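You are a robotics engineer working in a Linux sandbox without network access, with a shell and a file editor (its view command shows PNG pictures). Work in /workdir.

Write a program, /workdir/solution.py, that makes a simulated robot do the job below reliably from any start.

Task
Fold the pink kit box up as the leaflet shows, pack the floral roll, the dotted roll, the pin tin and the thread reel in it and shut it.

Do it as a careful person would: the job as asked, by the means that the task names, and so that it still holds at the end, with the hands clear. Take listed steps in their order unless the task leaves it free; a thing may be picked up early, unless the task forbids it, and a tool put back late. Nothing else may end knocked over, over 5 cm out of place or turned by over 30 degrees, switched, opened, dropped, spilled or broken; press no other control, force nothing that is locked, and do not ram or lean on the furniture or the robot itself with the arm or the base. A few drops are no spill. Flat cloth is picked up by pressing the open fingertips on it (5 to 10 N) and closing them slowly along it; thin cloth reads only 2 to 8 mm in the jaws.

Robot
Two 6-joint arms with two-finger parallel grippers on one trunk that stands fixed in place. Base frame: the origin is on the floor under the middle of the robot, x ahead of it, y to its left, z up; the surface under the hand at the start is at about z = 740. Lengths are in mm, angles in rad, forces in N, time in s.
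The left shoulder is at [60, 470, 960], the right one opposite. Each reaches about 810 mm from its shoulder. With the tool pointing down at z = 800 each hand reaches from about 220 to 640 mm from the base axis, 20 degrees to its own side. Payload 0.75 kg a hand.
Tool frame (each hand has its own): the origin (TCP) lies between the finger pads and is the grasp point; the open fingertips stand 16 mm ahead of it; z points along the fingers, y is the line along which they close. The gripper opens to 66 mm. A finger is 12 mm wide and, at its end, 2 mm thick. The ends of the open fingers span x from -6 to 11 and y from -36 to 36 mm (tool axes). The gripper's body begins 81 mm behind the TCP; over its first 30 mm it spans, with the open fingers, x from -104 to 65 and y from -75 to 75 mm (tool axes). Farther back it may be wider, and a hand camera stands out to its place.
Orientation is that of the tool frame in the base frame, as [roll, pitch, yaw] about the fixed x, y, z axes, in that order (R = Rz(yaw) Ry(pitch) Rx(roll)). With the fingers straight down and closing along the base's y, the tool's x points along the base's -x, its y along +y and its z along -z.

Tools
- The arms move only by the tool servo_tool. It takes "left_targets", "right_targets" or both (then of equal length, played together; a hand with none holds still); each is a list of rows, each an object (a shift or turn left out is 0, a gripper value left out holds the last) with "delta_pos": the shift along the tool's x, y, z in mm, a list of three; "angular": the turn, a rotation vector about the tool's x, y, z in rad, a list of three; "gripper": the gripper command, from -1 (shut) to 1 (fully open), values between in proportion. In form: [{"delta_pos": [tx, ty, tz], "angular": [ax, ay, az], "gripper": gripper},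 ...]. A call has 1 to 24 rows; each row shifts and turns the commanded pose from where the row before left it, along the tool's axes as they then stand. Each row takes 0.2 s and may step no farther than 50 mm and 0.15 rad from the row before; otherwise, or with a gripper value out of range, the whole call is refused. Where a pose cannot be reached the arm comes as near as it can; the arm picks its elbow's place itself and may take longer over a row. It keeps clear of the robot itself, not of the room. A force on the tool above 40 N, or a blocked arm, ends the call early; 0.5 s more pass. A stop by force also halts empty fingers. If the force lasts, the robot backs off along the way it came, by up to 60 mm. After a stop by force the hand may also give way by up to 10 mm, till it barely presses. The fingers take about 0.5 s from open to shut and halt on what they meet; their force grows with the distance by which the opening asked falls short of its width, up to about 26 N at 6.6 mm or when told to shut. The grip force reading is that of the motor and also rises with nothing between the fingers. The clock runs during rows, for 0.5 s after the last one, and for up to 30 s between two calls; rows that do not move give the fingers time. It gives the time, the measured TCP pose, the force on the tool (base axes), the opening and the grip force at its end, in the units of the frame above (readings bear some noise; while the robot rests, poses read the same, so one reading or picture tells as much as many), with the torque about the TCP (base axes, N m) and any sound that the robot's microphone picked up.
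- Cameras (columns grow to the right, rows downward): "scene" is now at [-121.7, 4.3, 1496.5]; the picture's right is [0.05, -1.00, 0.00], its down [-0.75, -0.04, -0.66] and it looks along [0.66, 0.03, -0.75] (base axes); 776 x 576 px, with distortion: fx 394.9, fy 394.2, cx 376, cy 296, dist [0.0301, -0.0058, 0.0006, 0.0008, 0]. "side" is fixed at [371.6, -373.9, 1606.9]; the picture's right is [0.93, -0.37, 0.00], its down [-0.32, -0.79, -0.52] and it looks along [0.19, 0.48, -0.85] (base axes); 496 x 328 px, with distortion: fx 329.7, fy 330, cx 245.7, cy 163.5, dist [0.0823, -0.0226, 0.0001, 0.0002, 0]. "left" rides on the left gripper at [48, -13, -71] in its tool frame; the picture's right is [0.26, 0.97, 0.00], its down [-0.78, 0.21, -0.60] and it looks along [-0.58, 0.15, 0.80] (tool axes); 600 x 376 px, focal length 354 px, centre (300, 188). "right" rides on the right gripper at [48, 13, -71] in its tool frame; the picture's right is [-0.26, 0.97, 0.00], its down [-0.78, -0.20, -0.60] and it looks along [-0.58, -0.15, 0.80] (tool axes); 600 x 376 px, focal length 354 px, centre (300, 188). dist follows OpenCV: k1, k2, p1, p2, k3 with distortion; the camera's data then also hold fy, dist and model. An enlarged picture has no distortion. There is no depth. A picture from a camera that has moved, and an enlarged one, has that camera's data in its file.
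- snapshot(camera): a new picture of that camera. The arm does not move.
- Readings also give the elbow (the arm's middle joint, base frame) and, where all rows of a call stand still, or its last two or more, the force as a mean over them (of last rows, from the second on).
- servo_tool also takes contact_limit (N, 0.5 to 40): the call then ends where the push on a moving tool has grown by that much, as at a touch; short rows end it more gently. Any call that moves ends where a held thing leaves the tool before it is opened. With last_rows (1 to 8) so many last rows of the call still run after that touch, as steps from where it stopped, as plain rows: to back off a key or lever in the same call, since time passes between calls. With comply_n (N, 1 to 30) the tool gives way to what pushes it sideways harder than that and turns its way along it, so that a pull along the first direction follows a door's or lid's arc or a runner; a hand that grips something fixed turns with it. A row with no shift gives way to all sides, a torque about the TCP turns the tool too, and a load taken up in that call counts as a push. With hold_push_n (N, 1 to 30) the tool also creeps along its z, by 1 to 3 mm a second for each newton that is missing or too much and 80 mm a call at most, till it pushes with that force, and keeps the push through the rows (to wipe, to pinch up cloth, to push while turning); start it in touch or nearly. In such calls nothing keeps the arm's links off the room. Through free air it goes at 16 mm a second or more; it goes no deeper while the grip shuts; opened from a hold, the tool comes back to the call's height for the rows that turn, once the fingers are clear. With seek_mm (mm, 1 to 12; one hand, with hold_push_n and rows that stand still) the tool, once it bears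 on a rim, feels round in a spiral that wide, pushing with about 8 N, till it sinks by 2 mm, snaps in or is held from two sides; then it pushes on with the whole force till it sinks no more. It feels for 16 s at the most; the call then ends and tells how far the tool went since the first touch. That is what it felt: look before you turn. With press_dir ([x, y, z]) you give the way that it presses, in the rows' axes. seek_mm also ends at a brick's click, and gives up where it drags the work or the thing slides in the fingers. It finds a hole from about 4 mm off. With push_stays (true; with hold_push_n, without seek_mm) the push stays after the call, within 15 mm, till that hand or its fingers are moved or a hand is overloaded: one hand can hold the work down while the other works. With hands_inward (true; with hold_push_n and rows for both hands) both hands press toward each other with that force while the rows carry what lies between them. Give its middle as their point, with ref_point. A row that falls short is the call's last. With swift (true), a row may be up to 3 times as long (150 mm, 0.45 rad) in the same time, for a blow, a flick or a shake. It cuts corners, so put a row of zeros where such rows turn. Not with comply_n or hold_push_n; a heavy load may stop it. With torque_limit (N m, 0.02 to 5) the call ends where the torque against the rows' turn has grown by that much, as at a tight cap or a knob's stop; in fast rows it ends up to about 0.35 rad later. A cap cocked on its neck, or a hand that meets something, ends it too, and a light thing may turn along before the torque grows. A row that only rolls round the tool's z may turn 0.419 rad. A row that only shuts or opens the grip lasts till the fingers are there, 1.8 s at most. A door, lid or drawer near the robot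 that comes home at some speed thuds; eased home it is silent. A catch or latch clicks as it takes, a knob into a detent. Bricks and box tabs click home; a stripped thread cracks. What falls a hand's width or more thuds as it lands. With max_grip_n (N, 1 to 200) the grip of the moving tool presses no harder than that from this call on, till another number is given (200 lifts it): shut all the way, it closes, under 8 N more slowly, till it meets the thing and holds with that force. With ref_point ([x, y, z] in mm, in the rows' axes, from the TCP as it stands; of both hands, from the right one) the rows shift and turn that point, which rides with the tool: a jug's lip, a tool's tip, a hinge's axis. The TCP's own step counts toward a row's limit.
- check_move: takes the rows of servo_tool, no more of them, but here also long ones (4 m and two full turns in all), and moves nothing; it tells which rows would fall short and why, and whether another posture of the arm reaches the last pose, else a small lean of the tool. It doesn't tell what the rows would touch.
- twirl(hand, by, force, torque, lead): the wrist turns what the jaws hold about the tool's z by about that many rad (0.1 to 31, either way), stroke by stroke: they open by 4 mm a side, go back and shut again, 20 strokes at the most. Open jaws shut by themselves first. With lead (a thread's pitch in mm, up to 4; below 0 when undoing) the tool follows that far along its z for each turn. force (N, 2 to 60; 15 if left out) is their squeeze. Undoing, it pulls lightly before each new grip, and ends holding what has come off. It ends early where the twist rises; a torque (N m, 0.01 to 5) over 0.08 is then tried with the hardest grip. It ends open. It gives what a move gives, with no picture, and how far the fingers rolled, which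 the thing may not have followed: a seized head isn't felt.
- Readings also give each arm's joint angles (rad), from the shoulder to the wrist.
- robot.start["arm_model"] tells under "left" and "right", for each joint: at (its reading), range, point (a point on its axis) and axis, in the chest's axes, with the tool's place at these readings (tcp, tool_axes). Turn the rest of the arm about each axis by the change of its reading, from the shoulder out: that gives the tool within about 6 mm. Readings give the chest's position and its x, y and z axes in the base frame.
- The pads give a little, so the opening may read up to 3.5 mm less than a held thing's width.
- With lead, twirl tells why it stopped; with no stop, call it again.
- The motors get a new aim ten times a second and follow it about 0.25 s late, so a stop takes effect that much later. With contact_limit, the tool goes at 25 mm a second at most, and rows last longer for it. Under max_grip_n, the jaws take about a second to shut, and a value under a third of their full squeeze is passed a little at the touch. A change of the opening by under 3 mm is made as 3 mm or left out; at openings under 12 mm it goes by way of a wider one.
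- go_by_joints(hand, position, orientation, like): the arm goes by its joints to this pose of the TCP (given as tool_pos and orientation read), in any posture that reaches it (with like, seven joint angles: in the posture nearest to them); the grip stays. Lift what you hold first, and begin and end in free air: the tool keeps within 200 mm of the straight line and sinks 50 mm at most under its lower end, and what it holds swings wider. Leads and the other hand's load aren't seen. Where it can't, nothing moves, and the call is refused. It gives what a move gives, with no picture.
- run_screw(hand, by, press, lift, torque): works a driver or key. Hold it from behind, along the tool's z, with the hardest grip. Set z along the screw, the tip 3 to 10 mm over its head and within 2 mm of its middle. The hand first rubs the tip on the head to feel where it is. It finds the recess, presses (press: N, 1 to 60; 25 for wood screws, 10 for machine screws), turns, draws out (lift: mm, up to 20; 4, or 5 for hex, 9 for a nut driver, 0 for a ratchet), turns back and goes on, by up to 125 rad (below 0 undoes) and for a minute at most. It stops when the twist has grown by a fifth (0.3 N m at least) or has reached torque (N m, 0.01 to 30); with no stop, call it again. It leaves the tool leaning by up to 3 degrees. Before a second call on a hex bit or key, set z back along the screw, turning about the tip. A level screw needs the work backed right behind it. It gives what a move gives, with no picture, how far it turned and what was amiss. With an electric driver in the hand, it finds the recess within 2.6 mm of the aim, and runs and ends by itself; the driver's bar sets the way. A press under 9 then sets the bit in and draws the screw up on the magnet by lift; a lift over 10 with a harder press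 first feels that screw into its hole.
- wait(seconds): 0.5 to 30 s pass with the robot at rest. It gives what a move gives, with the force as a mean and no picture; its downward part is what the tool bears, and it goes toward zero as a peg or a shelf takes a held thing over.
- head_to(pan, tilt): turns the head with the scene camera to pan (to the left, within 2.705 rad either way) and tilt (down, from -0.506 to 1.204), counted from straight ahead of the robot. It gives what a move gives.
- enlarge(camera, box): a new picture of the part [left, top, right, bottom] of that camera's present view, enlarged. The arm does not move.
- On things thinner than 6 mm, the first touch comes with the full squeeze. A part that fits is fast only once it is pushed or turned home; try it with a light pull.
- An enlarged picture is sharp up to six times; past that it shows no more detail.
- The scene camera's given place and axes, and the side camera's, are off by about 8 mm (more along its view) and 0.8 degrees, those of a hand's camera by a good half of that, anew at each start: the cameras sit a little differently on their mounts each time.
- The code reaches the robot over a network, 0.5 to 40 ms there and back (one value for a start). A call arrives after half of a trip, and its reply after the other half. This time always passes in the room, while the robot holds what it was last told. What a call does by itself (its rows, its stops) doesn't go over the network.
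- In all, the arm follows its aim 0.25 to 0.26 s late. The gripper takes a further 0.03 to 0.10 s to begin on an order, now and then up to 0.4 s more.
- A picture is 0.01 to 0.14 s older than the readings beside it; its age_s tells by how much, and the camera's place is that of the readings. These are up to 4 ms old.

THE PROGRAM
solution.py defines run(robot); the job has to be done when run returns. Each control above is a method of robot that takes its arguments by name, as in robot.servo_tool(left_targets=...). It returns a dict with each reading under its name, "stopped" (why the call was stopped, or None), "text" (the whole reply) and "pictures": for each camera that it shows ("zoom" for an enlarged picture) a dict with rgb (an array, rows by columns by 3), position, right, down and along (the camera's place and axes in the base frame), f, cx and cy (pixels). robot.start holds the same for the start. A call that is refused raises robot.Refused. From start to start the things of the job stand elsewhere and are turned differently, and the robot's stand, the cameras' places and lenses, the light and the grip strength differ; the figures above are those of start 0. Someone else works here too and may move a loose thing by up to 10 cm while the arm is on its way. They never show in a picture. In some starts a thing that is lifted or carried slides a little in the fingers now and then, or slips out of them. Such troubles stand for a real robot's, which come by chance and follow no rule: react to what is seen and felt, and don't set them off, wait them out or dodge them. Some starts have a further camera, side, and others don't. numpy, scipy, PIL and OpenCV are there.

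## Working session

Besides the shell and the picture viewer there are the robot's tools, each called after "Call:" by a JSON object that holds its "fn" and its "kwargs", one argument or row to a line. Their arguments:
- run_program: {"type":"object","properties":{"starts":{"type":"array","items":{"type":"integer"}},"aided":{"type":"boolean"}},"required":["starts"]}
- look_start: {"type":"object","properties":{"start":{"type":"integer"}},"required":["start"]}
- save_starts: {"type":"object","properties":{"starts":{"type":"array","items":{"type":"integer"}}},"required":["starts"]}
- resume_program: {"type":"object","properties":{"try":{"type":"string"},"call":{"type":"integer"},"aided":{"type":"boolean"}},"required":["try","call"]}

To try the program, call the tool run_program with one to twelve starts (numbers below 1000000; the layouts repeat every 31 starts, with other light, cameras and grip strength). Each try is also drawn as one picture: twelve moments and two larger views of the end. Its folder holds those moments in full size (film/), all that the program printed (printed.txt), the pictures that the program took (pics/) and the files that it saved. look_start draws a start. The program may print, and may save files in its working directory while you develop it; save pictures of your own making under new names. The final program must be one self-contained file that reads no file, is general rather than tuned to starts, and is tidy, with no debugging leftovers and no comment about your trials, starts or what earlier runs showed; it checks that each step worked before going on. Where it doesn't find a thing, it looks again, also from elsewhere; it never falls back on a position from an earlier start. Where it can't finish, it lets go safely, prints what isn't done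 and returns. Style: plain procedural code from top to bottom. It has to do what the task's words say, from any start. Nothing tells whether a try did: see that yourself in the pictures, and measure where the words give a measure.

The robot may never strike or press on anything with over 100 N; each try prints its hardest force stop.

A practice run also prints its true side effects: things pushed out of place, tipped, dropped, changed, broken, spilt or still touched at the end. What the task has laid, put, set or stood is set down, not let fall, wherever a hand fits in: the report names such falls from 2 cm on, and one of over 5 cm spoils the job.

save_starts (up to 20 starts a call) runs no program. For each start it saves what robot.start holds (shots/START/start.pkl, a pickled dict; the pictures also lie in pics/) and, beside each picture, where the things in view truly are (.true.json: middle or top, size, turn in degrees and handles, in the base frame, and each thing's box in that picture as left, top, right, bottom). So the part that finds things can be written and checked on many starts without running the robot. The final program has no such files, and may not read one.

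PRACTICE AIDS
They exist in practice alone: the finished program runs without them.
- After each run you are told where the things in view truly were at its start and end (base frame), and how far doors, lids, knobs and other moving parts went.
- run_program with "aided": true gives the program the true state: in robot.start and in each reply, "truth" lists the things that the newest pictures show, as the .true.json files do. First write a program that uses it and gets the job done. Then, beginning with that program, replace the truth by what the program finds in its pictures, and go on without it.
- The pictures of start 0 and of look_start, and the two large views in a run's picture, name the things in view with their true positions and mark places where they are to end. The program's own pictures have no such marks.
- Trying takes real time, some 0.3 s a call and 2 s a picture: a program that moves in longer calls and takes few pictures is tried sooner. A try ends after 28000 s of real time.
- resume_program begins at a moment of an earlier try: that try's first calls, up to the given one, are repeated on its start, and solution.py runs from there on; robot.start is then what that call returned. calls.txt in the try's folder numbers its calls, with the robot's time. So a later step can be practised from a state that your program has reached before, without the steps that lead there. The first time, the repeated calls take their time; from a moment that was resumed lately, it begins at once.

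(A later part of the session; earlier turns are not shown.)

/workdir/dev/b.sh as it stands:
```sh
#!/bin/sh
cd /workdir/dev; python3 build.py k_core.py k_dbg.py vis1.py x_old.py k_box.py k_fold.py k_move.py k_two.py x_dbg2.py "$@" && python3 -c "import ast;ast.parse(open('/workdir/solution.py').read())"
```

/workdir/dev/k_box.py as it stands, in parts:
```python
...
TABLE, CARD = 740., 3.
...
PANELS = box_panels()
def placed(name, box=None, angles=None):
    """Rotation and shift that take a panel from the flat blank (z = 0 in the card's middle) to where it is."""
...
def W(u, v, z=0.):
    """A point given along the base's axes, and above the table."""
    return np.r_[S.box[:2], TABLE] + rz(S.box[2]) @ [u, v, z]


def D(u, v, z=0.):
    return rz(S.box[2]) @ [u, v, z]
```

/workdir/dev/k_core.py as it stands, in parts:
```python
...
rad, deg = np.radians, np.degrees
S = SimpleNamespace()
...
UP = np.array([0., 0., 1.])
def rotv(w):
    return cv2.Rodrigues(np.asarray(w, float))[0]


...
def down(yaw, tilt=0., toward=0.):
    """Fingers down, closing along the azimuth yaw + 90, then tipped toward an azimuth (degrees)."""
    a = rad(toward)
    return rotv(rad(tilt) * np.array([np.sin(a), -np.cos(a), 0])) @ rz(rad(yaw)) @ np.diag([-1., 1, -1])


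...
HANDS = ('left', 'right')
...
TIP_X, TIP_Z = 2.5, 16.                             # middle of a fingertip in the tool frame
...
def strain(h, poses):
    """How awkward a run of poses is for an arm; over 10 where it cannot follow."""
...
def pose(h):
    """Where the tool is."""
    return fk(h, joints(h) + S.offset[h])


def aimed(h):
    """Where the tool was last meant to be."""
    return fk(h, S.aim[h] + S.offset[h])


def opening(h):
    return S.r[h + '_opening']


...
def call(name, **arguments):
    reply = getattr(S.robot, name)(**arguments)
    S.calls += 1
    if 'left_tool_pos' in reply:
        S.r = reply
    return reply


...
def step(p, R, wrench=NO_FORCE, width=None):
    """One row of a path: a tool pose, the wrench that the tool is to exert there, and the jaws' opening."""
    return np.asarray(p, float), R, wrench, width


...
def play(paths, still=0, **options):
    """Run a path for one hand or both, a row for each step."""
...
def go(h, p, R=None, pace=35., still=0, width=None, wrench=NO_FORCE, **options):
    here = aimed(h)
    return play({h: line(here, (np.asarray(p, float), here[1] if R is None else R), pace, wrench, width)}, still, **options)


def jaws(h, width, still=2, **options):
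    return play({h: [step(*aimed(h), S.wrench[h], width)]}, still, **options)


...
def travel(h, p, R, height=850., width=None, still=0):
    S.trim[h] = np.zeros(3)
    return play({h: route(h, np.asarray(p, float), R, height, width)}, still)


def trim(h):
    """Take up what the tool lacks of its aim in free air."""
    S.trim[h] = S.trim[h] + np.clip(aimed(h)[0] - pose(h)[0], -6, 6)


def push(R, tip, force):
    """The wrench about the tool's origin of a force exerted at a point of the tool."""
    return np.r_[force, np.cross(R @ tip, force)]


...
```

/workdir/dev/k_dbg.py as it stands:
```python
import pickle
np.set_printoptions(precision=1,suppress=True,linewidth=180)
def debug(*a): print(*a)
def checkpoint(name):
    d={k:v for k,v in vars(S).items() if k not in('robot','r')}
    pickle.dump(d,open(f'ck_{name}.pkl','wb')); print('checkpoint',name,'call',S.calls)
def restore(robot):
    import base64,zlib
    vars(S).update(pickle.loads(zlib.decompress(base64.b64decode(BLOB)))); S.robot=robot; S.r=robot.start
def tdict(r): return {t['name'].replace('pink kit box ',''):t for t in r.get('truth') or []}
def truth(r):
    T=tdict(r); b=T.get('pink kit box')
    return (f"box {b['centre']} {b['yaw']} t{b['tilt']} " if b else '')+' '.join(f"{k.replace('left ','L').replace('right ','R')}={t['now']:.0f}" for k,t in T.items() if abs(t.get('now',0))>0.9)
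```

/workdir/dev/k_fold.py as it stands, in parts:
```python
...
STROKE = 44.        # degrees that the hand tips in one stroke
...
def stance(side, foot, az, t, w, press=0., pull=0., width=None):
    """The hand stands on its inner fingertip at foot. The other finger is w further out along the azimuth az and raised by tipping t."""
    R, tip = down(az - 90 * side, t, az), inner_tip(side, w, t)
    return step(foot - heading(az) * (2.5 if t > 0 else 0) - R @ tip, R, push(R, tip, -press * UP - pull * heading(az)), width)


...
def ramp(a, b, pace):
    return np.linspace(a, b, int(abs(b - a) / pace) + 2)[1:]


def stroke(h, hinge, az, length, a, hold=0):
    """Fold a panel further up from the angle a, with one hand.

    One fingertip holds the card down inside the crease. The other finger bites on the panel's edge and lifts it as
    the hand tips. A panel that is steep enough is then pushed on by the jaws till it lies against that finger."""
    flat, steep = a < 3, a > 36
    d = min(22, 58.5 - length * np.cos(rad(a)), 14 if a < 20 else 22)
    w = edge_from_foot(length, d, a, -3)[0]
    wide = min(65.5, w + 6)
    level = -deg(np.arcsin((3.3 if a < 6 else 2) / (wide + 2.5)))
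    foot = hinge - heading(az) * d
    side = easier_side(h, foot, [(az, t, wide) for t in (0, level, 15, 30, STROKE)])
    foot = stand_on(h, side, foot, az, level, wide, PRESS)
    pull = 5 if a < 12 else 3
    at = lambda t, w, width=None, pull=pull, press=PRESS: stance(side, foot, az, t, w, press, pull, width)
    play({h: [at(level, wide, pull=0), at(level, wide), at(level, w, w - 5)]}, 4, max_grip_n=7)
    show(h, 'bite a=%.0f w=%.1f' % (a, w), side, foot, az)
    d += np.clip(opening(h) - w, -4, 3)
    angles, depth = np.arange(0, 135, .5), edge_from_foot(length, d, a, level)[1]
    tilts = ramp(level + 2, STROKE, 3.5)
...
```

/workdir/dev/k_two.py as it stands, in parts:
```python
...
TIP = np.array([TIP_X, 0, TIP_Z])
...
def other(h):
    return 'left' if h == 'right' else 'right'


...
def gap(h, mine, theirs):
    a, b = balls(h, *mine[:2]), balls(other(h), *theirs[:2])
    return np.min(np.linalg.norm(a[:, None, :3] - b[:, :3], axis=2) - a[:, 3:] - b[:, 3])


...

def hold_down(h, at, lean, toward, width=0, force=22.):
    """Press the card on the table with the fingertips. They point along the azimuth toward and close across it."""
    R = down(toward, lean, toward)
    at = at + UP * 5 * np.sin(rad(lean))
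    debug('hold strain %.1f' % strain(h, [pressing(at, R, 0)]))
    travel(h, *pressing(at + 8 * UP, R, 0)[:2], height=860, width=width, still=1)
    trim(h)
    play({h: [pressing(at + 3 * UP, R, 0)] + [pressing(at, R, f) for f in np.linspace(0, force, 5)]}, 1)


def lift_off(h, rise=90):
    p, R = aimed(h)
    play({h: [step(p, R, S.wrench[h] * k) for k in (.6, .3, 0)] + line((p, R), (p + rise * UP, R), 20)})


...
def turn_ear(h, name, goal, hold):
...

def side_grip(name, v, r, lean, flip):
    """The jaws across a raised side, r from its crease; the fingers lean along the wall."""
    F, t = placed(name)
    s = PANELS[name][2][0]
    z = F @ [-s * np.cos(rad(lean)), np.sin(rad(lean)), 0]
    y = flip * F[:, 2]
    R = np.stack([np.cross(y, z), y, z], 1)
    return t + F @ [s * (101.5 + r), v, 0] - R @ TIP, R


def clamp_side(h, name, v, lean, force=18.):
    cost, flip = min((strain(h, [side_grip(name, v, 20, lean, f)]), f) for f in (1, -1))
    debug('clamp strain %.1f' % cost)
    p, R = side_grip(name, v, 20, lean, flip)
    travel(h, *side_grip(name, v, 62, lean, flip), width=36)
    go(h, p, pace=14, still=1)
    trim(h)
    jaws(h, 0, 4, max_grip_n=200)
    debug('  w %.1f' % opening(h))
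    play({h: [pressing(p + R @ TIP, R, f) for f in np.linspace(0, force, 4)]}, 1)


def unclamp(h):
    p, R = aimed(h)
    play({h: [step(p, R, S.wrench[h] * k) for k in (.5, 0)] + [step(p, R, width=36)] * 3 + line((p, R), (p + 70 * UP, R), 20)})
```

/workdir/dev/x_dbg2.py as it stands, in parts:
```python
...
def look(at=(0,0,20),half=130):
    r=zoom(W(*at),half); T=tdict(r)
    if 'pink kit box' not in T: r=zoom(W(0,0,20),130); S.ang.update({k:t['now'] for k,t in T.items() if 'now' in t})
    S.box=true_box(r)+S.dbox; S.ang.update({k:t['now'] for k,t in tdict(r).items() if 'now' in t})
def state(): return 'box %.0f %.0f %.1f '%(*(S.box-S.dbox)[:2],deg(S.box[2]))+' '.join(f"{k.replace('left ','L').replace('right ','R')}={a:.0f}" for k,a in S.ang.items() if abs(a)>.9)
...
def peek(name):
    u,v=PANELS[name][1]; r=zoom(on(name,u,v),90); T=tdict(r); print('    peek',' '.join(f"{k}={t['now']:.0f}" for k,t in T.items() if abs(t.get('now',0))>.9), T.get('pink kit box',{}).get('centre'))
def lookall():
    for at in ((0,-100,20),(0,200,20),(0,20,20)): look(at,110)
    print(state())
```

```bash
cd /workdir/dev
cat > d0.py <<'E'
for f in ('k_core.py','k_dbg.py','k_box.py','k_fold.py','k_move.py','k_two.py'): exec(open(f).read())
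import itertools
S.box=np.array([400,62,0.]); S.ang={}; S.offset={h:np.zeros(6) for h in HANDS}
def hand_points(w,smin=0):
    P=[]
    for s in np.arange(smin,91,5.):
        hx=min(5+.34*s,28)
        for sg in (1,-1):
            for x in np.linspace(-hx,hx,5):
                for y in np.linspace(w/2+.11*s,w/2+2.55+min(.42*s,34),3): P.append([TIP_X+x,sg*y,16-s])
    g=lambda a,b,c:[list(x) for x in itertools.product(a,b,c)]
    P+=g([-15,15],np.linspace(-76,76,13),[-74,-99])+g([20,40,62],[-13,0,13],[-71,-92])+g([-58,-80,-105],[-21,0,21],[-96,-115,-139])
    return np.array(P)
def clear(p,R,w,skip=(),smin=0,table=True):
    X=p+hand_points(w,smin)@R.T; best=(X[:,2].min()-740+ (0 if table else 99),'table')
    for n,(par,_,_,poly) in PANELS.items():
        F,t=placed(n)
        if n in skip or (abs(F[2,2])>.999 and t[2]<743): continue
        Y=(X-t)@F; c=np.array(poly,'f4'); near=np.nonzero(abs(Y[:,2])<40)[0]
        for i in near:
            d=np.hypot(max(0,-cv2.pointPolygonTest(c,(float(Y[i,0]),float(Y[i,1])),True)),max(0,abs(Y[i,2])-1.5))
            if d<best[0]: best=(d,n)
    return best
E
cat > d1.py <<'E'
exec(open('d0.py').read())
S.ang={'left side':82,'right side':82,**{f'{a} {b} ear':92 for a in('left','right') for b in ('front','back')}}
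def finger(side,v,z,lean,w,lead,u=0):
    R=down(90-90*side,lean,90)   # y along +-v, fingers point toward +v
    y=np.sign(R[:,1]@D(0,1)); tip=np.array([TIP_X,y*lead*w/2,TIP_Z]); return W(u,v,z)-R@tip,R
for x0 in (400,420):
  S.box[0]=x0
  for u in (0,-20):
   for side in (1,-1):
    path=[finger(side,-175,5,38,66,-1,u),finger(side,-130,55,30,66,-1,u),finger(side,-80,78,20,66,-1,u),finger(side,-80,80,25,42,1,u),finger(side,-36,50,15,42,1,u),finger(side,-36,30,0,42,1,u),finger(side,-68,10,0,10,1,u)]
    print(x0,u,side,[round(strain('right',[x]),1) for x in path])
S.box[0]=400; side=1
path=[finger(side,-80,78,20,66,-1),finger(side,-80,80,25,42,1),finger(side,-36,50,15,42,1),finger(side,-36,30,0,42,1),finger(side,-68,10,0,10,1)]
out=[]
for u,v,lean,tw,yaw in itertools.product((0,-30,30),(15,30),(30,40,50),(-90,-70,-50),(0,45,-45,90,-90)):
    R=down(tw+yaw,lean,tw); p=W(u,v,6)-R@TIP
    st=strain('left',[(p,R)]); g=min(gap('left',(p,R),x) for x in path)
    if st<10 and g>15:
        c=clear(p,R,0,smin=15)
        if c[0]>6: out.append((round(g),u,v,lean,tw,yaw,round(st,1),round(c[0]),c[1]))
for o in sorted(out)[::-1][:25]: print(o)
E
python3 d1.py
```

```text
400 0 1 [np.float64(0.3), np.float64(0.3), np.float64(0.7), np.float64(0.5), np.float64(0.8), np.float64(0.9), np.float64(0.9)]
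400 0 -1 [np.float64(2.8), np.float64(2.8), np.float64(2.4), np.float64(2.6), np.float64(2.3), np.float64(2.2), np.float64(2.2)]
400 -20 1 [np.float64(0.4), np.float64(0.3), np.float64(0.8), np.float64(0.5), np.float64(0.8), np.float64(1.0), np.float64(1.0)]
400 -20 -1 [np.float64(2.8), np.float64(2.8), np.float64(2.4), np.float64(2.6), np.float64(2.3), np.float64(2.2), np.float64(2.2)]
420 0 1 [np.float64(0.3), np.float64(0.3), np.float64(0.7), np.float64(0.5), np.float64(0.8), np.float64(10.0), np.float64(0.9)]
420 0 -1 [np.float64(2.9), np.float64(2.8), np.float64(2.4), np.float64(2.7), np.float64(2.4), np.float64(10.0), np.float64(2.2)]
420 -20 1 [np.float64(0.3), np.float64(0.3), np.float64(0.7), np.float64(0.5), np.float64(0.8), np.float64(0.9), np.float64(0.9)]
420 -20 -1 [np.float64(2.8), np.float64(2.8), np.float64(2.4), np.float64(2.6), np.float64(2.3), np.float64(2.2), np.float64(2.2)]
(27, 0, 30, 40, -90, 45, np.float64(1.3), 9, 'table')
(25, 0, 30, 40, -90, -45, np.float64(2.8), 9, 'table')
(21, 0, 30, 40, -70, 45, np.float64(1.4), 9, 'table')
(20, 0, 30, 50, -90, 0, np.float64(2.4), 8, 'table')
(18, 30, 30, 50, -70, 0, np.float64(2.6), 7, 'left back ear')
(15, 0, 15, 40, -90, 45, np.float64(1.2), 9, 'table')
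```

```bash
cd /workdir/dev; python3 - <<'E'
s=open('k_fold.py').read()
s=s.replace("def stroke(h, hinge, az, length, a, hold=0):","def stroke(h, hinge, az, length, a, hold=0, STROKE=STROKE):")
s=s.replace("for t in (0, level, 15, 30, STROKE)]","for t in (0, level, STROKE / 3, STROKE / 1.5, STROKE)]")
open('k_fold.py','w').write(s)
s=open('k_two.py').read()
s=s.replace('''def hold_down(h, at, lean, toward, width=0, force=22.):
    """Press the card on the table with the fingertips. They point along the azimuth toward and close across it."""
    R = down(toward, lean, toward)''','''def hold_down(h, at, lean, toward, yaw=0, width=0, force=22.):
    """Press the card on the table with the fingertips, which point along the azimuth toward."""
    R = down(toward + yaw, lean, toward)''')
s+='''

def straddle(v, z, lean, w, finger, force=(0, 0), width=None, u=-15, sway=12):
    """The right hand with its jaws along the box's length, w apart. One finger (+1 inner, -1 outer) has its tip at v, z."""
    yaw = deg(S.box[2])
    R = rotv(D(rad(lean), 0)) @ down(yaw, sway, yaw)
    tip = np.array([TIP_X, finger * w / 2, TIP_Z])
    return step(W(u, v, z) - R @ tip, R, push(R, tip, D(0, *force)), width)


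def through(points, pace):
    """Fill in a list of parameter rows; pace is the largest change per row for each parameter."""
    points = np.array(points, float)
    rows = [points[0]]
    for a, b in zip(points, points[1:]):
        n = int(np.max(abs(b - a)[:len(pace)] / pace)) + 1
        rows += [a + (b - a) * k / n for k in range(1, n + 1)]
    return rows


def raise_front(h):
    """The outer finger scoops the front flap up by its lifted edge, till the front wall stands."""
    way = [(-186, 6, 38, 0), (-163, 6, 38, 0), (-156, 22, 38, 0), (-140, 38, 36, 1), (-118, 44, 32, 3), (-95, 44, 28, 5), (-78, 41, 25, 7)]
    path = [straddle(v, z, lean, 65, -1, (f, 0), 66) for v, z, lean, f in through(way, [6, 5, 5])]
    debug('scoop strain %.1f' % strain(h, path), min(gap(h, x, aimed(other(h))) for x in path))
    travel(h, *straddle(-186, 14, 38, 65, -1)[:2], width=66, still=1)
    trim(h)
    play({h: path[:9]}, 1)
    peek('wall top')
    play({h: path[9:]}, 1)
    call('wait', seconds=6)
    peek('wall top')
    play({h: [straddle(v, z, lean, 65, -1) for v, z, lean in through([(-80, 41, 25), (-120, 50, 30), (-175, 72, 35), (-195, 72, 35)], [9, 9, 5])]})
    peek('wall top')


def roll_front(h):
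    """The inner finger rolls the inner wall over and down while the outer one backs the front wall."""
    way = [(-140, 68, 35, 50, 0, 0, 0), (-100, 74, 35, 50, 2, 0, 0), (-70, 79, 35, 50, 4, 0, 0), (-48, 71, 35, 50, 4, -3, 0), (-38, 59, 32, 48, 3, -6, 0),
           (-36, 48, 22, 46, 2, -8, 1), (-40, 29, 3, 39, 0, -8, 2), (-45, 22, -6, 34, 0, -7, 3), (-52, 17, -8, 27, 0, -5, 4), (-67, 12, -8, 12, 0, 0, 5)]
    path = [straddle(v, z, lean, w, 1, (fv, fz), w - squeeze) for v, z, lean, w, fv, fz, squeeze in through(way, [5, 5, 5])]
    debug('roll strain %.1f' % strain(h, path), min(gap(h, x, aimed(other(h))) for x in path))
    go(h, *path[0][:2], width=50, pace=15, still=1, max_grip_n=200)
    trim(h)
    for a, b in ((0, 17), (17, 24), (24, 30), (30, 99)):
        play({h: path[a:b]}, 1)
        debug(' roll w %.1f g %.0f' % (opening(h), S.r[h + '_gripper_force']), S.r[h + '_force'], [x for x in S.r['text'].split('\\n') if 'click' in x or 'sound' in x])
        peek('wall top')
    jaws(h, 0, 3)
    debug(' shut w %.1f' % opening(h), S.r['text'])
    peek('wall top')
    play({h: [straddle(-73, z, lean, 0, 1, width=40) for z, lean in ((12, -8), (12, -8), (12, -5), (25, 0), (45, 5), (70, 10), (90, 10))]})
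'''
open('k_two.py','w').write(s)
E
cat > d1.py <<'E'
exec(open('d0.py').read())
S.ang={'left side':82,'right side':82,**{f'{a} {b} ear':92 for a in('left','right') for b in ('front','back')}}
way=[(-70, 79, 35, 50), (-48, 71, 35, 50), (-38, 59, 32, 48),(-36, 48, 22, 46), (-40, 29, 3, 39), (-45, 22, -6, 34), (-52, 17, -8, 27), (-67, 12, -8, 12)]
for x0 in (400,420):
  S.box[0]=x0; path=[straddle(*x,1) for x in way]+[straddle(-78,41,25,65,-1)]; print([round(float(strain('right',[x])),1) for x in path])
S.box[0]=400;path=[straddle(*x,1) for x in way]+[straddle(-78,41,25,65,-1)]
out=[]
for u,v,lean,tw,yaw in itertools.product((0,-20,20),(40,50),(30,40,50),(-110,-90,-70),(0,30,45,60,90)):
    R=down(tw+yaw,lean,tw); p=W(u,v,6)-R@TIP
    st=strain('left',[(p,R)]); g=min(gap('left',(p,R),x) for x in path)
    if st<10 and g>15:
        c=clear(p,R,0,smin=15)
        if c[0]>6: out.append((round(g),u,v,lean,tw,yaw,round(float(st),1),round(c[0]),c[1]))
for o in sorted(out)[::-1][:14]: print(o)
for x0 in (400,420):
  S.box[0]=x0
  print([round(float(min(strain('right',[side_grip('right side',-55,r,42,f) for r in (20,62)]) for f in (1,-1))),1)], [round(float(min(strain('right',[stance(s,W(-10,-114,3),-90,t,60)]) for s in (1,-1))),1) for t in (0,15,20,25,30)])
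E
python3 d1.py
```

```text
[0.2, 0.3, 0.5, 0.9, 1.1, 1.1, 1.1, 1.1, 0.9]
[0.2, 0.3, 0.5, 0.9, 1.1, 1.1, 1.1, 1.1, 0.8]
(52, 20, 50, 50, -90, 0, 2.4, 8, 'table')
(48, 0, 50, 50, -110, 0, 2.3, 8, 'table')
(44, 20, 40, 50, -90, 0, 2.3, 8, 'table')
(44, 0, 50, 50, -90, 0, 2.4, 8, 'table')
(43, 20, 50, 50, -70, 0, 2.6, 8, 'table')
(40, 0, 40, 50, -110, 0, 2.3, 8, 'table')
(40, -20, 50, 50, -110, 0, 2.4, 8, 'table')
(39, 0, 50, 40, -110, 45, 1.3, 9, 'table')
(39, -20, 50, 50, -90, 0, 2.5, 8, 'table')
(39, -20, 50, 40, -110, 45, 1.4, 9, 'table')
(38, -20, 50, 40, -90, 30, 1.6, 9, 'table')
(37, 0, 50, 50, -70, 0, 2.7, 8, 'table')
(37, 0, 50, 40, -90, 30, 1.6, 9, 'table')
(37, 0, 50, 40, -110, 30, 1.6, 9, 'table')
[1.3] [0.9, 1.0, 1.0, 1.0, 10.1]
[10.1] [0.8, 0.9, 1.0, 10.1, 10.2]
```

```bash
cd /workdir/dev; cat > e25.py <<'E'
def park(): travel('right',[330,-220,900],down(0)); travel('left',[330,330,900],down(0))
def run(robot):
    restore(robot); S.peek=1; yaw=deg(S.box[2])
    for side in ('left','right'):
        clamp_side('right',side+' side',-55,42)
        turn_ear('left',side+' back ear',155,10); unclamp('right'); park(); look((0,30,20),130); print(state())
    for side in ('left','right'):
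        clamp_side('left',side+' side',15,-25)
        turn_ear('right',side+' front ear',150,10); unclamp('left'); park(); look((0,-30,20),130); print(state())
    lookall(); checkpoint('ears')
    stroke('right',W(-10,-121.5,3),deg(S.box[2])-90,50.8,0,hold=8,STROKE=24); park(); look((0,-100,20),130); print(state()); checkpoint('nip')
E
./b.sh e25.py ck_sides.pkl
```

```text
(no output)
```

Call:
{"fn": "resume_program", "kwargs": {
  "try": "runs/032_start23",
  "call": 119,
  "aided": true
}}

```text
start 23: the program ran to its end; ended at 430 s after 69 calls; force stops 0; side effects: none; picture: runs/035_start23/film.png
truly, at the start (base frame, mm): pink kit box middle [433.0, 218.0, 741.0], turned -5.0 degrees; floral roll middle [382.0, -68.0, 754.0], turned -16.0 degrees; pink kit box inside top [433.0, 220.0, 743.0], turned -5.0 degrees; dotted roll middle [484.0, -190.0, 754.0], turned 75.0 degrees; pin tin middle [279.0, -169.0, 750.0], turned -100.0 degrees; thread reel middle [299.0, -107.0, 757.0], turned 174.0 degrees; pink kit box left front ear middle [301.0, 127.0, 741.0], turned to -0.0 degrees (shut 90.0, open 0.0); pink kit box inner wall middle [421.0, 68.0, 741.0], turned to 0.0 degrees (shut 90.0, open 0.0); pink kit box left side middle [309.0, 228.0, 741.0], turned to 0.0 degrees (shut 90.0, open 0.0); pink kit box wall top middle [423.0, 94.0, 741.0], turned to -0.0 degrees (shut 90.0, open 0.0); pink kit box front wall middle [425.0, 119.0, 741.0], turned to -0.0 degrees (shut 90.0, open 0.0); pink kit box left back ear middle [317.0, 327.0, 741.0], turned to 0.0 degrees (shut 90.0, open 0.0); pink kit box right front ear middle [548.0, 107.0, 741.0], turned to -0.0 degrees (shut 90.0, open 0.0); pink kit box back wall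 middle [440.0, 317.0, 741.0], turned to -0.0 degrees (shut 90.0, open 0.0)
truly, at the end (base frame, mm): pink kit box middle [385.0, 66.0, 742.0], turned 2.0 degrees; floral roll middle [560.0, -202.0, 754.0], turned 0.0 degrees; pink kit box inside top [385.0, 67.0, 743.0], turned 2.0 degrees; dotted roll middle [472.0, -190.0, 754.0], turned 76.0 degrees; pin tin middle [279.0, -169.0, 750.0], turned -100.0 degrees; thread reel middle [326.0, -254.0, 757.0], turned 173.0 degrees; pink kit box lid flap middle [375.0, 348.0, 742.0], turned to 0.0 degrees (shut 90.0, open 0.0); pink kit box lid middle [378.0, 259.0, 741.0], turned to 0.0 degrees (shut 90.0, open 0.0); pink kit box left lid wing middle [264.0, 258.0, 742.0], turned to 0.0 degrees (shut 90.0, open 0.0); pink kit box inner wall middle [390.0, -85.0, 745.0], turned to 2.6 degrees (shut 90.0, open 0.0); pink kit box wall top middle [389.0, -59.0, 742.0], turned to 4.2 degrees (shut 90.0, open 0.0); pink kit box left back ear middle [302.0, 135.0, 768.0], turned to 93.1 degrees (shut 90.0, open 0.0); pink kit box back wall middle [381.0, 165.0, 742.0], turned to -0.0 degrees (shut 90.0, open 0.0); pink kit box right lid wing middle [492.0, 266.0, 742.0], turned to 0.0 degrees (shut 90.0, open 0.0); pink kit box left front ear middle [310.0, -9.0, 769.0], turned to 92.2 degrees (shut 90.0, open 0.0); pink kit box front wall middle [388.0, -34.0, 742.0], turned to -0.0 degrees (shut 90.0, open 0.0)
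truly, parts that move: pink kit box left front ear turns from 90 (shut) to 0 (open) degrees: -0 at the start, -0.6 to 154.6 on the way, 92.2 at the end; pink kit box inner wall turns from 90 (shut) to 0 (open) degrees: 0 at the start, 0 to 15.5 on the way, 2.6 at the end; pink kit box left side turns from 90 (shut) to 0 (open) degrees: 0 at the start, 0 to 81 on the way, 80 at the end; pink kit box wall top turns from 90 (shut) to 0 (open) degrees: -0 at the start, -0 to 17.3 on the way, 4.2 at the end; pink kit box front wall turns from 90 (shut) to 0 (open) degrees: -0 at the start, -0.1 to 0.2 on the way, -0 at the end; pink kit box left back ear turns from 90 (shut) to 0 (open) degrees: 0 at the start, -0.7 to 156.2 on the way, 93.1 at the end; pink kit box right front ear turns from 90 (shut) to 0 (open) degrees: -0 at the start, -0.3 to 157.5 on the way, 93.8 at the end; pink kit box back wall turns from 90 (shut) to 0 (open) degrees: -0 at the start, -0.2 to 0.1 on the way, -0 at the end
clamp strain 0.6
  w 1.7
left back ear cost 0.7 lean 20
    peek left back ear=156 left side=80 [385.0, 68.0, 742.0]
box 385 68 1.5 Lside=81 Lback ear=93 Rside=82
clamp strain 1.8
  w 1.7
right back ear cost 0.3 lean 20
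    peek right back ear=160 right side=81 left back ear=93 [384.0, 68.0, 742.0]
box 384 68 1.5 Lside=81 Lback ear=93 Rside=82
clamp strain 1.1
  w 1.7
left front ear cost 6.8 lean 20
    peek left front ear=155 left side=80 left back ear=93 right back ear=95 right side=81 [386.0, 66.0, 741.0]
box 386 66 1.9 Lside=81 Lback ear=93 Lfront ear=92 Rside=82
clamp strain 1.2
  w 1.7
right front ear cost 5.8 lean 30
    peek right side=80 right front ear=157 right back ear=95 left front ear=92 left back ear=93 [385.0, 66.0, 741.0]
box 385 66 1.5 Lside=81 Lback ear=93 Lfront ear=92 Rside=82
box 385 66 1.5 Lside=81 Lback ear=93 Lfront ear=92 Rside=82
checkpoint ears call 175
   strain 1.0
   bite a=0 w=58.6 | t-2.5 w56.0 g9 l6 z24 I(2.5 -0.2) 
   squeeze | t-0.5 w55.9 g12 l8 z25 I(2.3 -0.2) 
   lift | t14.7 w54.7 g12 l13 z25 I(2.5 -0.5) 
   *stroke a=30 w=54.8 | t23.9 w54.0 g9 l14 z26 I(1.8 -0.4) =17 Lfront ear=92 Rfront ear=94 Lside=80 Rside=81
box 385 66 1.5 Lside=81 Lback ear=93 Lfront ear=92 wall top=4 inner wall=3 Rside=82
checkpoint nip call 188
```

```bash
cd /workdir/dev; cp ../runs/035_start23/ck_*.pkl .
cat >> x_dbg2.py <<'E'
def park(): travel('right',[330,-220,900],down(0)); travel('left',[330,330,900],down(0))
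E
python3 - <<'E'
s=open('k_two.py').read()
s=s.replace("way = [(-186, 6, 38, 0), (-163, 6, 38, 0), (-156, 22, 38, 0), (-140, 38, 36, 1),","way = [(-184, 2.5, 38, 0), (-165, 2.5, 38, 1), (-157, 18, 38, 1), (-142, 36, 36, 1),")
s=s.replace("straddle(-186, 14, 38, 65, -1)","straddle(-184, 11, 38, 65, -1)").replace("def straddle(v, z, lean, w, finger, force=(0, 0), width=None, u=-15, sway=12):","def straddle(v, z, lean, w, finger, force=(0, 0), width=None, u=-15, sway=12):")
s=s.replace("straddle(v, z, lean, 65, -1, (f, 0), 66)","straddle(v, z, lean, 65, -1, (f, 0), 66, sway=0)").replace("straddle(-184, 11, 38, 65, -1)","straddle(-184, 11, 38, 65, -1, sway=0)").replace("straddle(v, z, lean, 65, -1) for","straddle(v, z, lean, 65, -1, sway=0) for")
open('k_two.py','w').write(s)
E
cat > e26.py <<'E'
def run(robot):
    restore(robot); S.peek=1; yaw=deg(S.box[2])
    hold_down('left',W(0,48,3),40,yaw-100,45)
    raise_front('right'); look((0,-60,20),130); print(state()); checkpoint('raised')
    roll_front('right'); travel('right',[330,-220,900],down(0)); lift_off('left'); park(); lookall(); checkpoint('rolled')
E
./b.sh e26.py ck_nip.pkl
```

```text
(no output)
```

Call:
{"fn": "resume_program", "kwargs": {
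  "try": "runs/035_start23",
  "call": 188,
  "aided": true
}}

```text
start 23: the program crashed; ended at 468 s after 19 calls; force stops 1, the hardest at 46 N; side effects: kit box is still touched; kit box roll is still touched; kit box inner is still touched; picture: runs/036_start23/film.png
truly, at the start (base frame, mm): pink kit box middle [433.0, 218.0, 741.0], turned -5.0 degrees; floral roll middle [382.0, -68.0, 754.0], turned -16.0 degrees; pink kit box inside top [433.0, 220.0, 743.0], turned -5.0 degrees; dotted roll middle [484.0, -190.0, 754.0], turned 75.0 degrees; pin tin middle [279.0, -169.0, 750.0], turned -100.0 degrees; thread reel middle [299.0, -107.0, 757.0], turned 174.0 degrees; pink kit box left front ear middle [301.0, 127.0, 741.0], turned to -0.0 degrees (shut 90.0, open 0.0); pink kit box inner wall middle [421.0, 68.0, 741.0], turned to 0.0 degrees (shut 90.0, open 0.0); pink kit box left side middle [309.0, 228.0, 741.0], turned to 0.0 degrees (shut 90.0, open 0.0); pink kit box wall top middle [423.0, 94.0, 741.0], turned to -0.0 degrees (shut 90.0, open 0.0); pink kit box front wall middle [425.0, 119.0, 741.0], turned to -0.0 degrees (shut 90.0, open 0.0); pink kit box left back ear middle [317.0, 327.0, 741.0], turned to 0.0 degrees (shut 90.0, open 0.0); pink kit box right front ear middle [548.0, 107.0, 741.0], turned to -0.0 degrees (shut 90.0, open 0.0); pink kit box back wall middle [440.0, 317.0, 741.0], turned to -0.0 degrees (shut 90.0, open 0.0)
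truly, at the end (base frame, mm): pink kit box middle [386.0, 66.0, 741.0], turned 2.0 degrees; floral roll middle [560.0, -202.0, 754.0], turned 0.0 degrees; pink kit box inside top [386.0, 67.0, 743.0], turned 2.0 degrees; dotted roll middle [472.0, -190.0, 754.0], turned 76.0 degrees; pin tin middle [279.0, -169.0, 750.0], turned -100.0 degrees; thread reel middle [326.0, -254.0, 757.0], turned 173.0 degrees; pink kit box inner wall middle [388.0, 19.0, 793.0], turned to 33.1 degrees (shut 90.0, open 0.0); pink kit box wall top middle [389.0, -6.0, 789.0], turned to 47.3 degrees (shut 90.0, open 0.0); pink kit box back wall middle [383.0, 165.0, 742.0], turned to 0.0 degrees (shut 90.0, open 0.0); pink kit box front wall middle [389.0, -10.0, 764.0], turned to 93.1 degrees (shut 90.0, open 0.0); pink kit box left front ear middle [308.0, 2.0, 769.0], turned to 114.9 degrees (shut 90.0, open 0.0); pink kit box right back ear middle [465.0, 139.0, 769.0], turned to 95.2 degrees (shut 90.0, open 0.0); pink kit box left back ear middle [303.0, 135.0, 768.0], turned to 93.1 degrees (shut 90.0, open 0.0); pink kit box right front ear middle [469.0, 9.0, 769.0], turned to 117.5 degrees (shut 90.0, open 0.0); pink kit box left side middle [280.0, 62.0, 764.0], turned to 79.1 degrees (shut 90.0, open 0.0); pink kit box right side middle [492.0, 69.0, 764.0], turned to 78.4 degrees (shut 90.0, open 0.0)
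truly, parts that move: pink kit box left front ear turns from 90 (shut) to 0 (open) degrees: -0 at the start, -0.6 to 154.6 on the way, 114.9 at the end; pink kit box inner wall turns from 90 (shut) to 0 (open) degrees: 0 at the start, 0 to 33.7 on the way, 33.1 at the end; pink kit box left side turns from 90 (shut) to 0 (open) degrees: 0 at the start, 0 to 81 on the way, 79.1 at the end; pink kit box wall top turns from 90 (shut) to 0 (open) degrees: -0 at the start, -0 to 48.1 on the way, 47.3 at the end; pink kit box front wall turns from 90 (shut) to 0 (open) degrees: -0 at the start, -0.1 to 95.5 on the way, 93.1 at the end; pink kit box left back ear turns from 90 (shut) to 0 (open) degrees: 0 at the start, -0.7 to 156.2 on the way, 93.1 at the end; pink kit box right front ear turns from 90 (shut) to 0 (open) degrees: -0 at the start, -0.3 to 157.5 on the way, 117.5 at the end; pink kit box back wall turns from 90 (shut) to 0 (open) degrees: -0 at the start, -0.2 to 0.1 on the way, 0 at the end
hold strain 1.3
scoop strain 0.6 81.53752546817731
    peek inner wall=6 wall top=9 front wall=6 right back ear=95 left back ear=93 left front ear=92 right front ear=94 right side=81 left side=80 [385.0, 65.0, 741.0]
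    peek inner wall=5 wall top=8 front wall=94 right back ear=95 left back ear=93 left front ear=113 right front ear=117 right side=80 left side=80 [386.0, 65.0, 741.0]
    peek inner wall=5 right back ear=95 left back ear=93 wall top=7 right side=80 front wall=53 left side=80 left front ear=92 [386.0, 65.0, 741.0]
box 386 65 1.5 Lside=80 Lback ear=93 Lfront ear=92 front wall=53 wall top=7 inner wall=5 Rside=80 Rback ear=95
checkpoint raised call 199
roll strain 1.1 32.91559259934267
 roll w 50.2 g 0 [-1.5, -4.8, 1.1] []
    peek inner wall=8 wall top=11 front wall=92 right back ear=95 left back ear=93 left front ear=98 right front ear=99 right side=80 left side=79 [386.0, 65.0, 741.0]
 roll w 47.7 g 1 [1.9, -2.5, 5.2] []
    peek wall top=48 inner wall=16 front wall=95 left front ear=115 right back ear=95 left back ear=93 right front ear=123 right side=79 left side=76 [386.0, 65.0, 741.0]
 roll w 39.9 g 0 [-8.1, -15.1, 27.7] []
    peek inner wall=34 wall top=44 front wall=96 left front ear=118 right back ear=95 left back ear=93 right front ear=125 left side=78 right side=78 [386.0, 65.0, 741.0]
STOP stopped in row 3 (right hand): the force on the tool passed its limit at 46 N (the readings are from after the stop); the commanded pose is now the measured one
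Traceback (most recent call last):
  File "solution.py", line 830, in run
    roll_front('right'); travel('right',[330,-220,900],down(0)); lift_off('left'); park(); lookall(); checkpoint('rolled')
    ~~~~~~~~~~^^^^^^^^^
  File "solution.py", line 780, in roll_front
    play({h: path[a:b]}, 1)
    ~~~~^^^^^^^^^^^^^^^^^^^
  File "solution.py", line 220, in play
    raise Stopped(S.r['stopped'])
<run_path>.Stopped: stopped in row 3 (right hand): the force on the tool passed its limit at 46 N (the readings are from after the stop); the commanded pose is now the measured one
```

```bash
cd /workdir/dev; cp ../runs/036_start23/ck_raised.pkl .
python3 - <<'E'
s=open('k_two.py').read()
i=s.index('def roll_front(h):')
s=s[:i]+'''def roll_step(wall, roll, lean, squeeze):
    """The inner fingertip on the inner wall, with the front wall at one angle and rolled over by another; the outer finger backs the wall."""
    flat, angles = np.zeros(3), {'front wall': wall, 'wall top': roll / 2, 'inner wall': roll / 2}
    F, t = placed('inner wall', flat, angles)
    tip, normal = (t + F @ [0, -161.4, -CARD / 2])[1:], F[1:, 2]
    F, t = placed('front wall', flat, angles)
    corner, face = (t + F @ [0, -123, -CARD / 2])[1:], F[1:, 2]
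    out, up = -np.array([np.cos(rad(lean)), np.sin(rad(lean))]), np.array([-np.sin(rad(lean)), np.cos(rad(lean))])
    tip = tip + out * 2.5 * (normal @ out < 0)
    w = max((corner - tip) @ face / (out @ face), (corner - tip) @ (out - .11 * up)) if roll > 60 else 50
    force = normal * np.interp(roll, [15, 60, 120], [2, 4, 6])
    return straddle(tip[0], tip[1] - TABLE, lean, min(w, 50), 1, (max(force[0], 0), force[1]), min(w, 50) - squeeze)


def roll_front(h):
    """The inner finger rolls the inner wall over and down while the outer one backs the front wall."""
    wall, roll = S.ang['front wall'], S.ang['wall top'] + S.ang['inner wall']
    way = [(wall - 12, roll, 35, 0), (80, 22, 35, 0), (84, 50, 35, 0), (85, 75, 32, 0), (86, 95, 22, 0), (87, 120, 5, 1), (88, 135, -5, 2), (89, 150, -8, 3), (90, 178, -8, 4)]
    path = [roll_step(*x) for x in through(way, [4, 8, 5])]
    debug('roll strain %.1f' % strain(h, path), min(gap(h, x, aimed(other(h))) for x in path), len(path))
    go(h, *path[0][:2], width=50, pace=15, still=1, max_grip_n=200)
    trim(h)
    for a, b in ((0, 15), (15, 19), (19, 22), (22, 26), (26, 30), (30, 99)):
        play({h: path[a:b]}, 1)
        debug(' roll', through(way, [4, 8, 5])[min(b, len(path)) - 1], 'w %.1f g %.0f' % (opening(h), S.r[h + '_gripper_force']), S.r[h + '_force'], pose(h)[0] - aimed(h)[0], [x for x in S.r['text'].split('\\n') if 'click' in x or 'sound' in x])
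        peek('wall top')
    jaws(h, 0, 3)
    debug(' shut w %.1f' % opening(h), S.r['text'])
    peek('wall top')
    play({h: [straddle(-73, z, lean, 0, 1, width=40) for z, lean in ((12, -8), (12, -8), (12, -5), (25, 0), (45, 5), (70, 10), (90, 10))]})
'''
s=s.replace("(-78, 41, 25, 7)]","(-81, 41, 25, 5)]")
open('k_two.py','w').write(s)
s=open('x_dbg2.py').read()
s=s.replace("""' '.join(f"{k}={t['now']:.0f}" for k,t in T.items() if abs(t.get('now',0))>.9)""","""' '.join(f"{k.replace('left ','L').replace('right ','R')}={t['now']:.0f}" for k,t in sorted(T.items()) if abs(t.get('now',0))>.9 and 'back ear' not in k)""")
open('x_dbg2.py','w').write(s)
E
cat > e26.py <<'E'
def run(robot):
    restore(robot); S.peek=1; yaw=deg(S.box[2])
    roll_front('right'); travel('right',[330,-220,900],down(0)); lift_off('left'); park(); lookall(); checkpoint('rolled')
E
./b.sh e26.py ck_raised.pkl
```

```text
(no output)
```

Call:
{"fn": "resume_program", "kwargs": {
  "try": "runs/036_start23",
  "call": 199,
  "aided": true
}}

```text
start 23: the program crashed; ended at 470 s after 12 calls; force stops 0; side effects: kit box is still touched; kit box inner is still touched; picture: runs/037_start23/film.png
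truly, at the start (base frame, mm): pink kit box middle [433.0, 218.0, 741.0], turned -5.0 degrees; floral roll middle [382.0, -68.0, 754.0], turned -16.0 degrees; pink kit box inside top [433.0, 220.0, 743.0], turned -5.0 degrees; dotted roll middle [484.0, -190.0, 754.0], turned 75.0 degrees; pin tin middle [279.0, -169.0, 750.0], turned -100.0 degrees; thread reel middle [299.0, -107.0, 757.0], turned 174.0 degrees; pink kit box left front ear middle [301.0, 127.0, 741.0], turned to -0.0 degrees (shut 90.0, open 0.0); pink kit box inner wall middle [421.0, 68.0, 741.0], turned to 0.0 degrees (shut 90.0, open 0.0); pink kit box left side middle [309.0, 228.0, 741.0], turned to 0.0 degrees (shut 90.0, open 0.0); pink kit box wall top middle [423.0, 94.0, 741.0], turned to -0.0 degrees (shut 90.0, open 0.0); pink kit box front wall middle [425.0, 119.0, 741.0], turned to -0.0 degrees (shut 90.0, open 0.0); pink kit box left back ear middle [317.0, 327.0, 741.0], turned to 0.0 degrees (shut 90.0, open 0.0); pink kit box right front ear middle [548.0, 107.0, 741.0], turned to -0.0 degrees (shut 90.0, open 0.0); pink kit box back wall middle [440.0, 317.0, 741.0], turned to -0.0 degrees (shut 90.0, open 0.0)
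truly, at the end (base frame, mm): pink kit box middle [386.0, 65.0, 741.0], turned 2.0 degrees; floral roll middle [560.0, -202.0, 754.0], turned 0.0 degrees; pink kit box inside top [386.0, 67.0, 743.0], turned 2.0 degrees; dotted roll middle [472.0, -190.0, 754.0], turned 76.0 degrees; pin tin middle [279.0, -169.0, 750.0], turned -100.0 degrees; thread reel middle [326.0, -254.0, 757.0], turned 173.0 degrees; pink kit box inner wall middle [387.0, 24.0, 790.0], turned to 15.4 degrees (shut 90.0, open 0.0); pink kit box wall top middle [388.0, -1.0, 787.0], turned to 61.7 degrees (shut 90.0, open 0.0); pink kit box back wall middle [382.0, 164.0, 741.0], turned to 0.0 degrees (shut 90.0, open 0.0); pink kit box front wall middle [388.0, -8.0, 764.0], turned to 98.8 degrees (shut 90.0, open 0.0); pink kit box right back ear middle [465.0, 138.0, 769.0], turned to 95.2 degrees (shut 90.0, open 0.0); pink kit box left back ear middle [302.0, 134.0, 769.0], turned to 93.1 degrees (shut 90.0, open 0.0); pink kit box left front ear middle [296.0, 13.0, 767.0], turned to 147.4 degrees (shut 90.0, open 0.0); pink kit box left side middle [279.0, 61.0, 764.0], turned to 77.1 degrees (shut 90.0, open 0.0); pink kit box right front ear middle [479.0, 19.0, 767.0], turned to 147.7 degrees (shut 90.0, open 0.0); pink kit box right side middle [492.0, 68.0, 764.0], turned to 76.9 degrees (shut 90.0, open 0.0)
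truly, parts that move: pink kit box left front ear turns from 90 (shut) to 0 (open) degrees: -0 at the start, -0 to 147.4 on the way, 147.4 at the end; pink kit box inner wall turns from 90 (shut) to 0 (open) degrees: 0 at the start, 0 to 15.4 on the way, 15.4 at the end; pink kit box left side turns from 90 (shut) to 0 (open) degrees: 0 at the start, 0 to 80 on the way, 77.1 at the end; pink kit box wall top turns from 90 (shut) to 0 (open) degrees: -0 at the start, -0 to 61.7 on the way, 61.7 at the end; pink kit box front wall turns from 90 (shut) to 0 (open) degrees: -0 at the start, -0 to 102.2 on the way, 98.8 at the end; pink kit box left back ear turns from 90 (shut) to 0 (open) degrees: 0 at the start, 0 to 93.1 on the way, 93.1 at the end; pink kit box right front ear turns from 90 (shut) to 0 (open) degrees: -0 at the start, -0 to 147.7 on the way, 147.7 at the end; pink kit box back wall turns from 90 (shut) to 0 (open) degrees: -0 at the start, -0 to -0 on the way, 0 at the end
roll strain 1.1 33.60356767648551 35
 roll [84. 50. 35.  0.] w 50.4 g 0 [-2.2, -5.3, 4.4] [ 0.3 -0.   1.6] []
    peek front wall=94 inner wall=12 Lfront ear=113 Lside=79 Rfront ear=114 Rside=79 wall top=17 [386.0, 65.0, 741.0]
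 roll [85. 75. 32.  0.] w 42.8 g 1 [-0.3, -2.2, 6.8] [ 0.6 -0.1  1.7] []
    peek front wall=101 inner wall=15 Lfront ear=138 Lside=71 Rfront ear=147 Rside=74 wall top=29 [386.0, 65.0, 741.0]
 roll [86. 95. 22.  0.] w 43.1 g 2 [-1.6, -3.3, 9.6] [0.6 1.1 4.2] []
    peek front wall=101 inner wall=15 Lfront ear=138 Lside=71 Rfront ear=142 Rside=72 wall top=51 [386.0, 65.0, 741.0]
 roll [ 87. 120.   5.   1.] w 35.1 g 0 [-8.3, -13.2, 22.8] [ 0.6  5.1 18.8] []
    peek front wall=102 inner wall=15 Lfront ear=143 Lside=73 Rfront ear=144 Rside=72 wall top=53 [386.0, 65.0, 741.0]
 roll [ 88.5 142.5  -6.5   2.5] w 27.0 g 0 [-4.3, -5.5, 24.8] [ 0.4 11.9 30.3] []
    peek front wall=102 inner wall=15 Lfront ear=145 Lside=74 Rfront ear=146 Rside=73 wall top=55 [386.0, 65.0, 741.0]
ASTRAY right [377.6  20.3 810.2] [378.   -6.2 770.6] [ 1.1  1.   1.  -0.3  1.2  1.1] [ 1.1  0.9  0.9 -0.3  1.2  1.1] clock: 470.0
left_tool_pos: [389.2, 119.5, 764.7]
left_orientation: [-2.529, 0.429, 2.421]
left_force: [0.8, -0.6, 31.2]
left_ft_torque: [-0.02, 0.25, -0.02]
left_opening: 0.0
left_gripper_force: 25.1
left_joint angles: [0.555, 0.689, 0.0, 1.81, 1.183, 0.738, -1.262]
left_elbow: [260.9, 344.9, 1154.
Traceback (most recent call last):
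  File "solution.py", line 842, in run
    roll_front('right'); travel('right',[330,-220,900],down(0)); lift_off('left'); park(); lookall(); checkpoint('rolled')
    ~~~~~~~~~~^^^^^^^^^
  File "solution.py", line 794, in roll_front
    play({h: path[a:b]}, 1)
    ~~~~^^^^^^^^^^^^^^^^^^^
  File "solution.py", line 226, in play
    raise Stopped('the arm did not follow')
<run_path>.Stopped: the arm did not follow
```

```bash
cd /workdir/dev
python3 - <<'E'
s=open('k_two.py').read()
s=s.replace('''def side_grip(name, v, r, lean, flip):
    """The jaws across a raised side, r from its crease; the fingers lean along the wall."""
    F, t = placed(name)''','''def side_grip(name, v, r, lean, flip, angle=None):
    """The jaws across a raised side, r from its crease; the fingers lean along the wall."""
    F, t = placed(name, angles={name: angle or S.ang[name]})''')
s=s.replace('''def clamp_side(h, name, v, lean, force=18.):
    cost, flip = min((strain(h, [side_grip(name, v, 20, lean, f)]), f) for f in (1, -1))''','''def clamp_side(h, name, v, lean, force=18., flips=(1, -1), upright=False):
    cost, flip = min((strain(h, [side_grip(name, v, 20, lean, f)]), f) for f in flips)''')
s=s.replace('''for f in np.linspace(0, force, 4)]}, 1)

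''','''for f in np.linspace(0, force, 4)]}, 1)
    if upright:
        inward = -D(*PANELS[name][2])
        poses = [side_grip(name, v, 20, lean, flip, a) for a in ramp(S.ang[name], 94, 4)]
        play({h: [step(p, R, push(R, TIP, 3 * inward - force * UP)) for p, R in poses]}, 1)

''')
s=s.replace("'wall top': roll / 2, 'inner wall': roll / 2}","'wall top': min(88, max(roll / 2, roll - 15)), 'inner wall': roll - min(88, max(roll / 2, roll - 15))}")
s=s.replace("np.interp(roll, [15, 60, 120], [2, 4, 6])","np.interp(roll, [15, 30], [2, 8])")
s=s.replace("(80, 22, 35, 0), (84, 50, 35, 0), (85, 75, 32, 0), (86, 95, 22, 0), (87, 120, 5, 1), (88, 135, -5, 2), (89, 150, -8, 3)","(89, 20, 35, 0), (90, 50, 35, 0), (89, 75, 32, 0), (88, 95, 22, 0), (88, 120, 5, 1), (88, 135, -5, 2), (89, 150, -8, 3)")
s=s.replace("width=None, u=-15, sway=12):","width=None, u=-5, sway=8):")
s=s.replace("((0, 15), (15, 19), (19, 22), (22, 26), (26, 30), (30, 99))","((0, 17), (17, 21), (21, 24), (24, 28), (28, 32), (32, 99))")
open('k_two.py','w').write(s)
E
cat > d1.py <<'E'
exec(open('d0.py').read())
S.ang={'left side':92,'right side':82,**{f'{a} {b} ear':92 for a in('left','right') for b in ('front','back')}}
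way=[(89, 20, 35, 0), (90, 50, 35, 0), (89, 75, 32, 0), (88, 95, 22, 0), (88, 120, 5, 1), (88, 135, -5, 2), (89, 150, -8, 3), (90, 178, -8, 4)]
path=[roll_step(*x) for x in way]; print([round(float(strain('right',[x])),1) for x in path],[round(float(x[3])) for x in path])
for name in ('left side','right side'):
 for v,lean,f in itertools.product((15,30),(25,35),(1,-1)):
    p,R=side_grip(name,v,20,-lean,f); c=clear(p,R,3,skip=(name,))
    print(name,v,lean,f,round(float(strain('left',[(p,R)])),1),[round(gap('left',(p,R),x)) for x in path],round(c[0]),c[1])
E
python3 d1.py
```

```text
[0.2, 0.2, 0.4, 0.8, 1.0, 1.0, 1.1, 1.1] [50, 50, 45, 44, 37, 31, 25, 8]
left side 15 25 1 1.3 [63, 48, 38, 28, 16, 3, -2, 0] 19 left back ear
left side 15 25 -1 1.8 [102, 85, 69, 54, 30, 12, 9, 16] 19 left back ear
left side 15 35 1 1.9 [85, 69, 56, 44, 33, 19, 14, 17] 9 left back ear
left side 15 35 -1 1.2 [118, 100, 83, 66, 44, 28, 25, 31] 9 left back ear
left side 30 25 1 1.4 [75, 60, 47, 36, 27, 12, 6, 9] 8 left back ear
left side 30 25 -1 1.8 [114, 96, 80, 63, 42, 26, 23, 30] 8 left back ear
left side 30 35 1 2.0 [98, 82, 68, 54, 39, 30, 24, 28] 1 left back ear
left side 30 35 -1 1.1 [130, 112, 95, 77, 53, 42, 39, 45] 1 left back ear
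right side 15 25 1 1.9 [133, 120, 103, 84, 56, 38, 33, 35] 19 table
right side 15 25 -1 1.2 [107, 90, 74, 54, 22, 8, 6, 12] 19 table
right side 15 35 1 1.7 [140, 125, 115, 98, 69, 52, 46, 50] 9 right back ear
right side 15 35 -1 1.4 [127, 115, 99, 78, 44, 26, 24, 30] 9 right back ear
right side 30 25 1 1.9 [144, 131, 115, 96, 67, 48, 43, 46] 8 right back ear
right side 30 25 -1 1.2 [119, 103, 87, 67, 33, 17, 15, 21] 8 right back ear
right side 30 35 1 1.7 [152, 136, 126, 110, 80, 63, 58, 62] 1 right back ear
right side 30 35 -1 1.4 [137, 125, 113, 91, 56, 38, 35, 42] 1 right back ear
```

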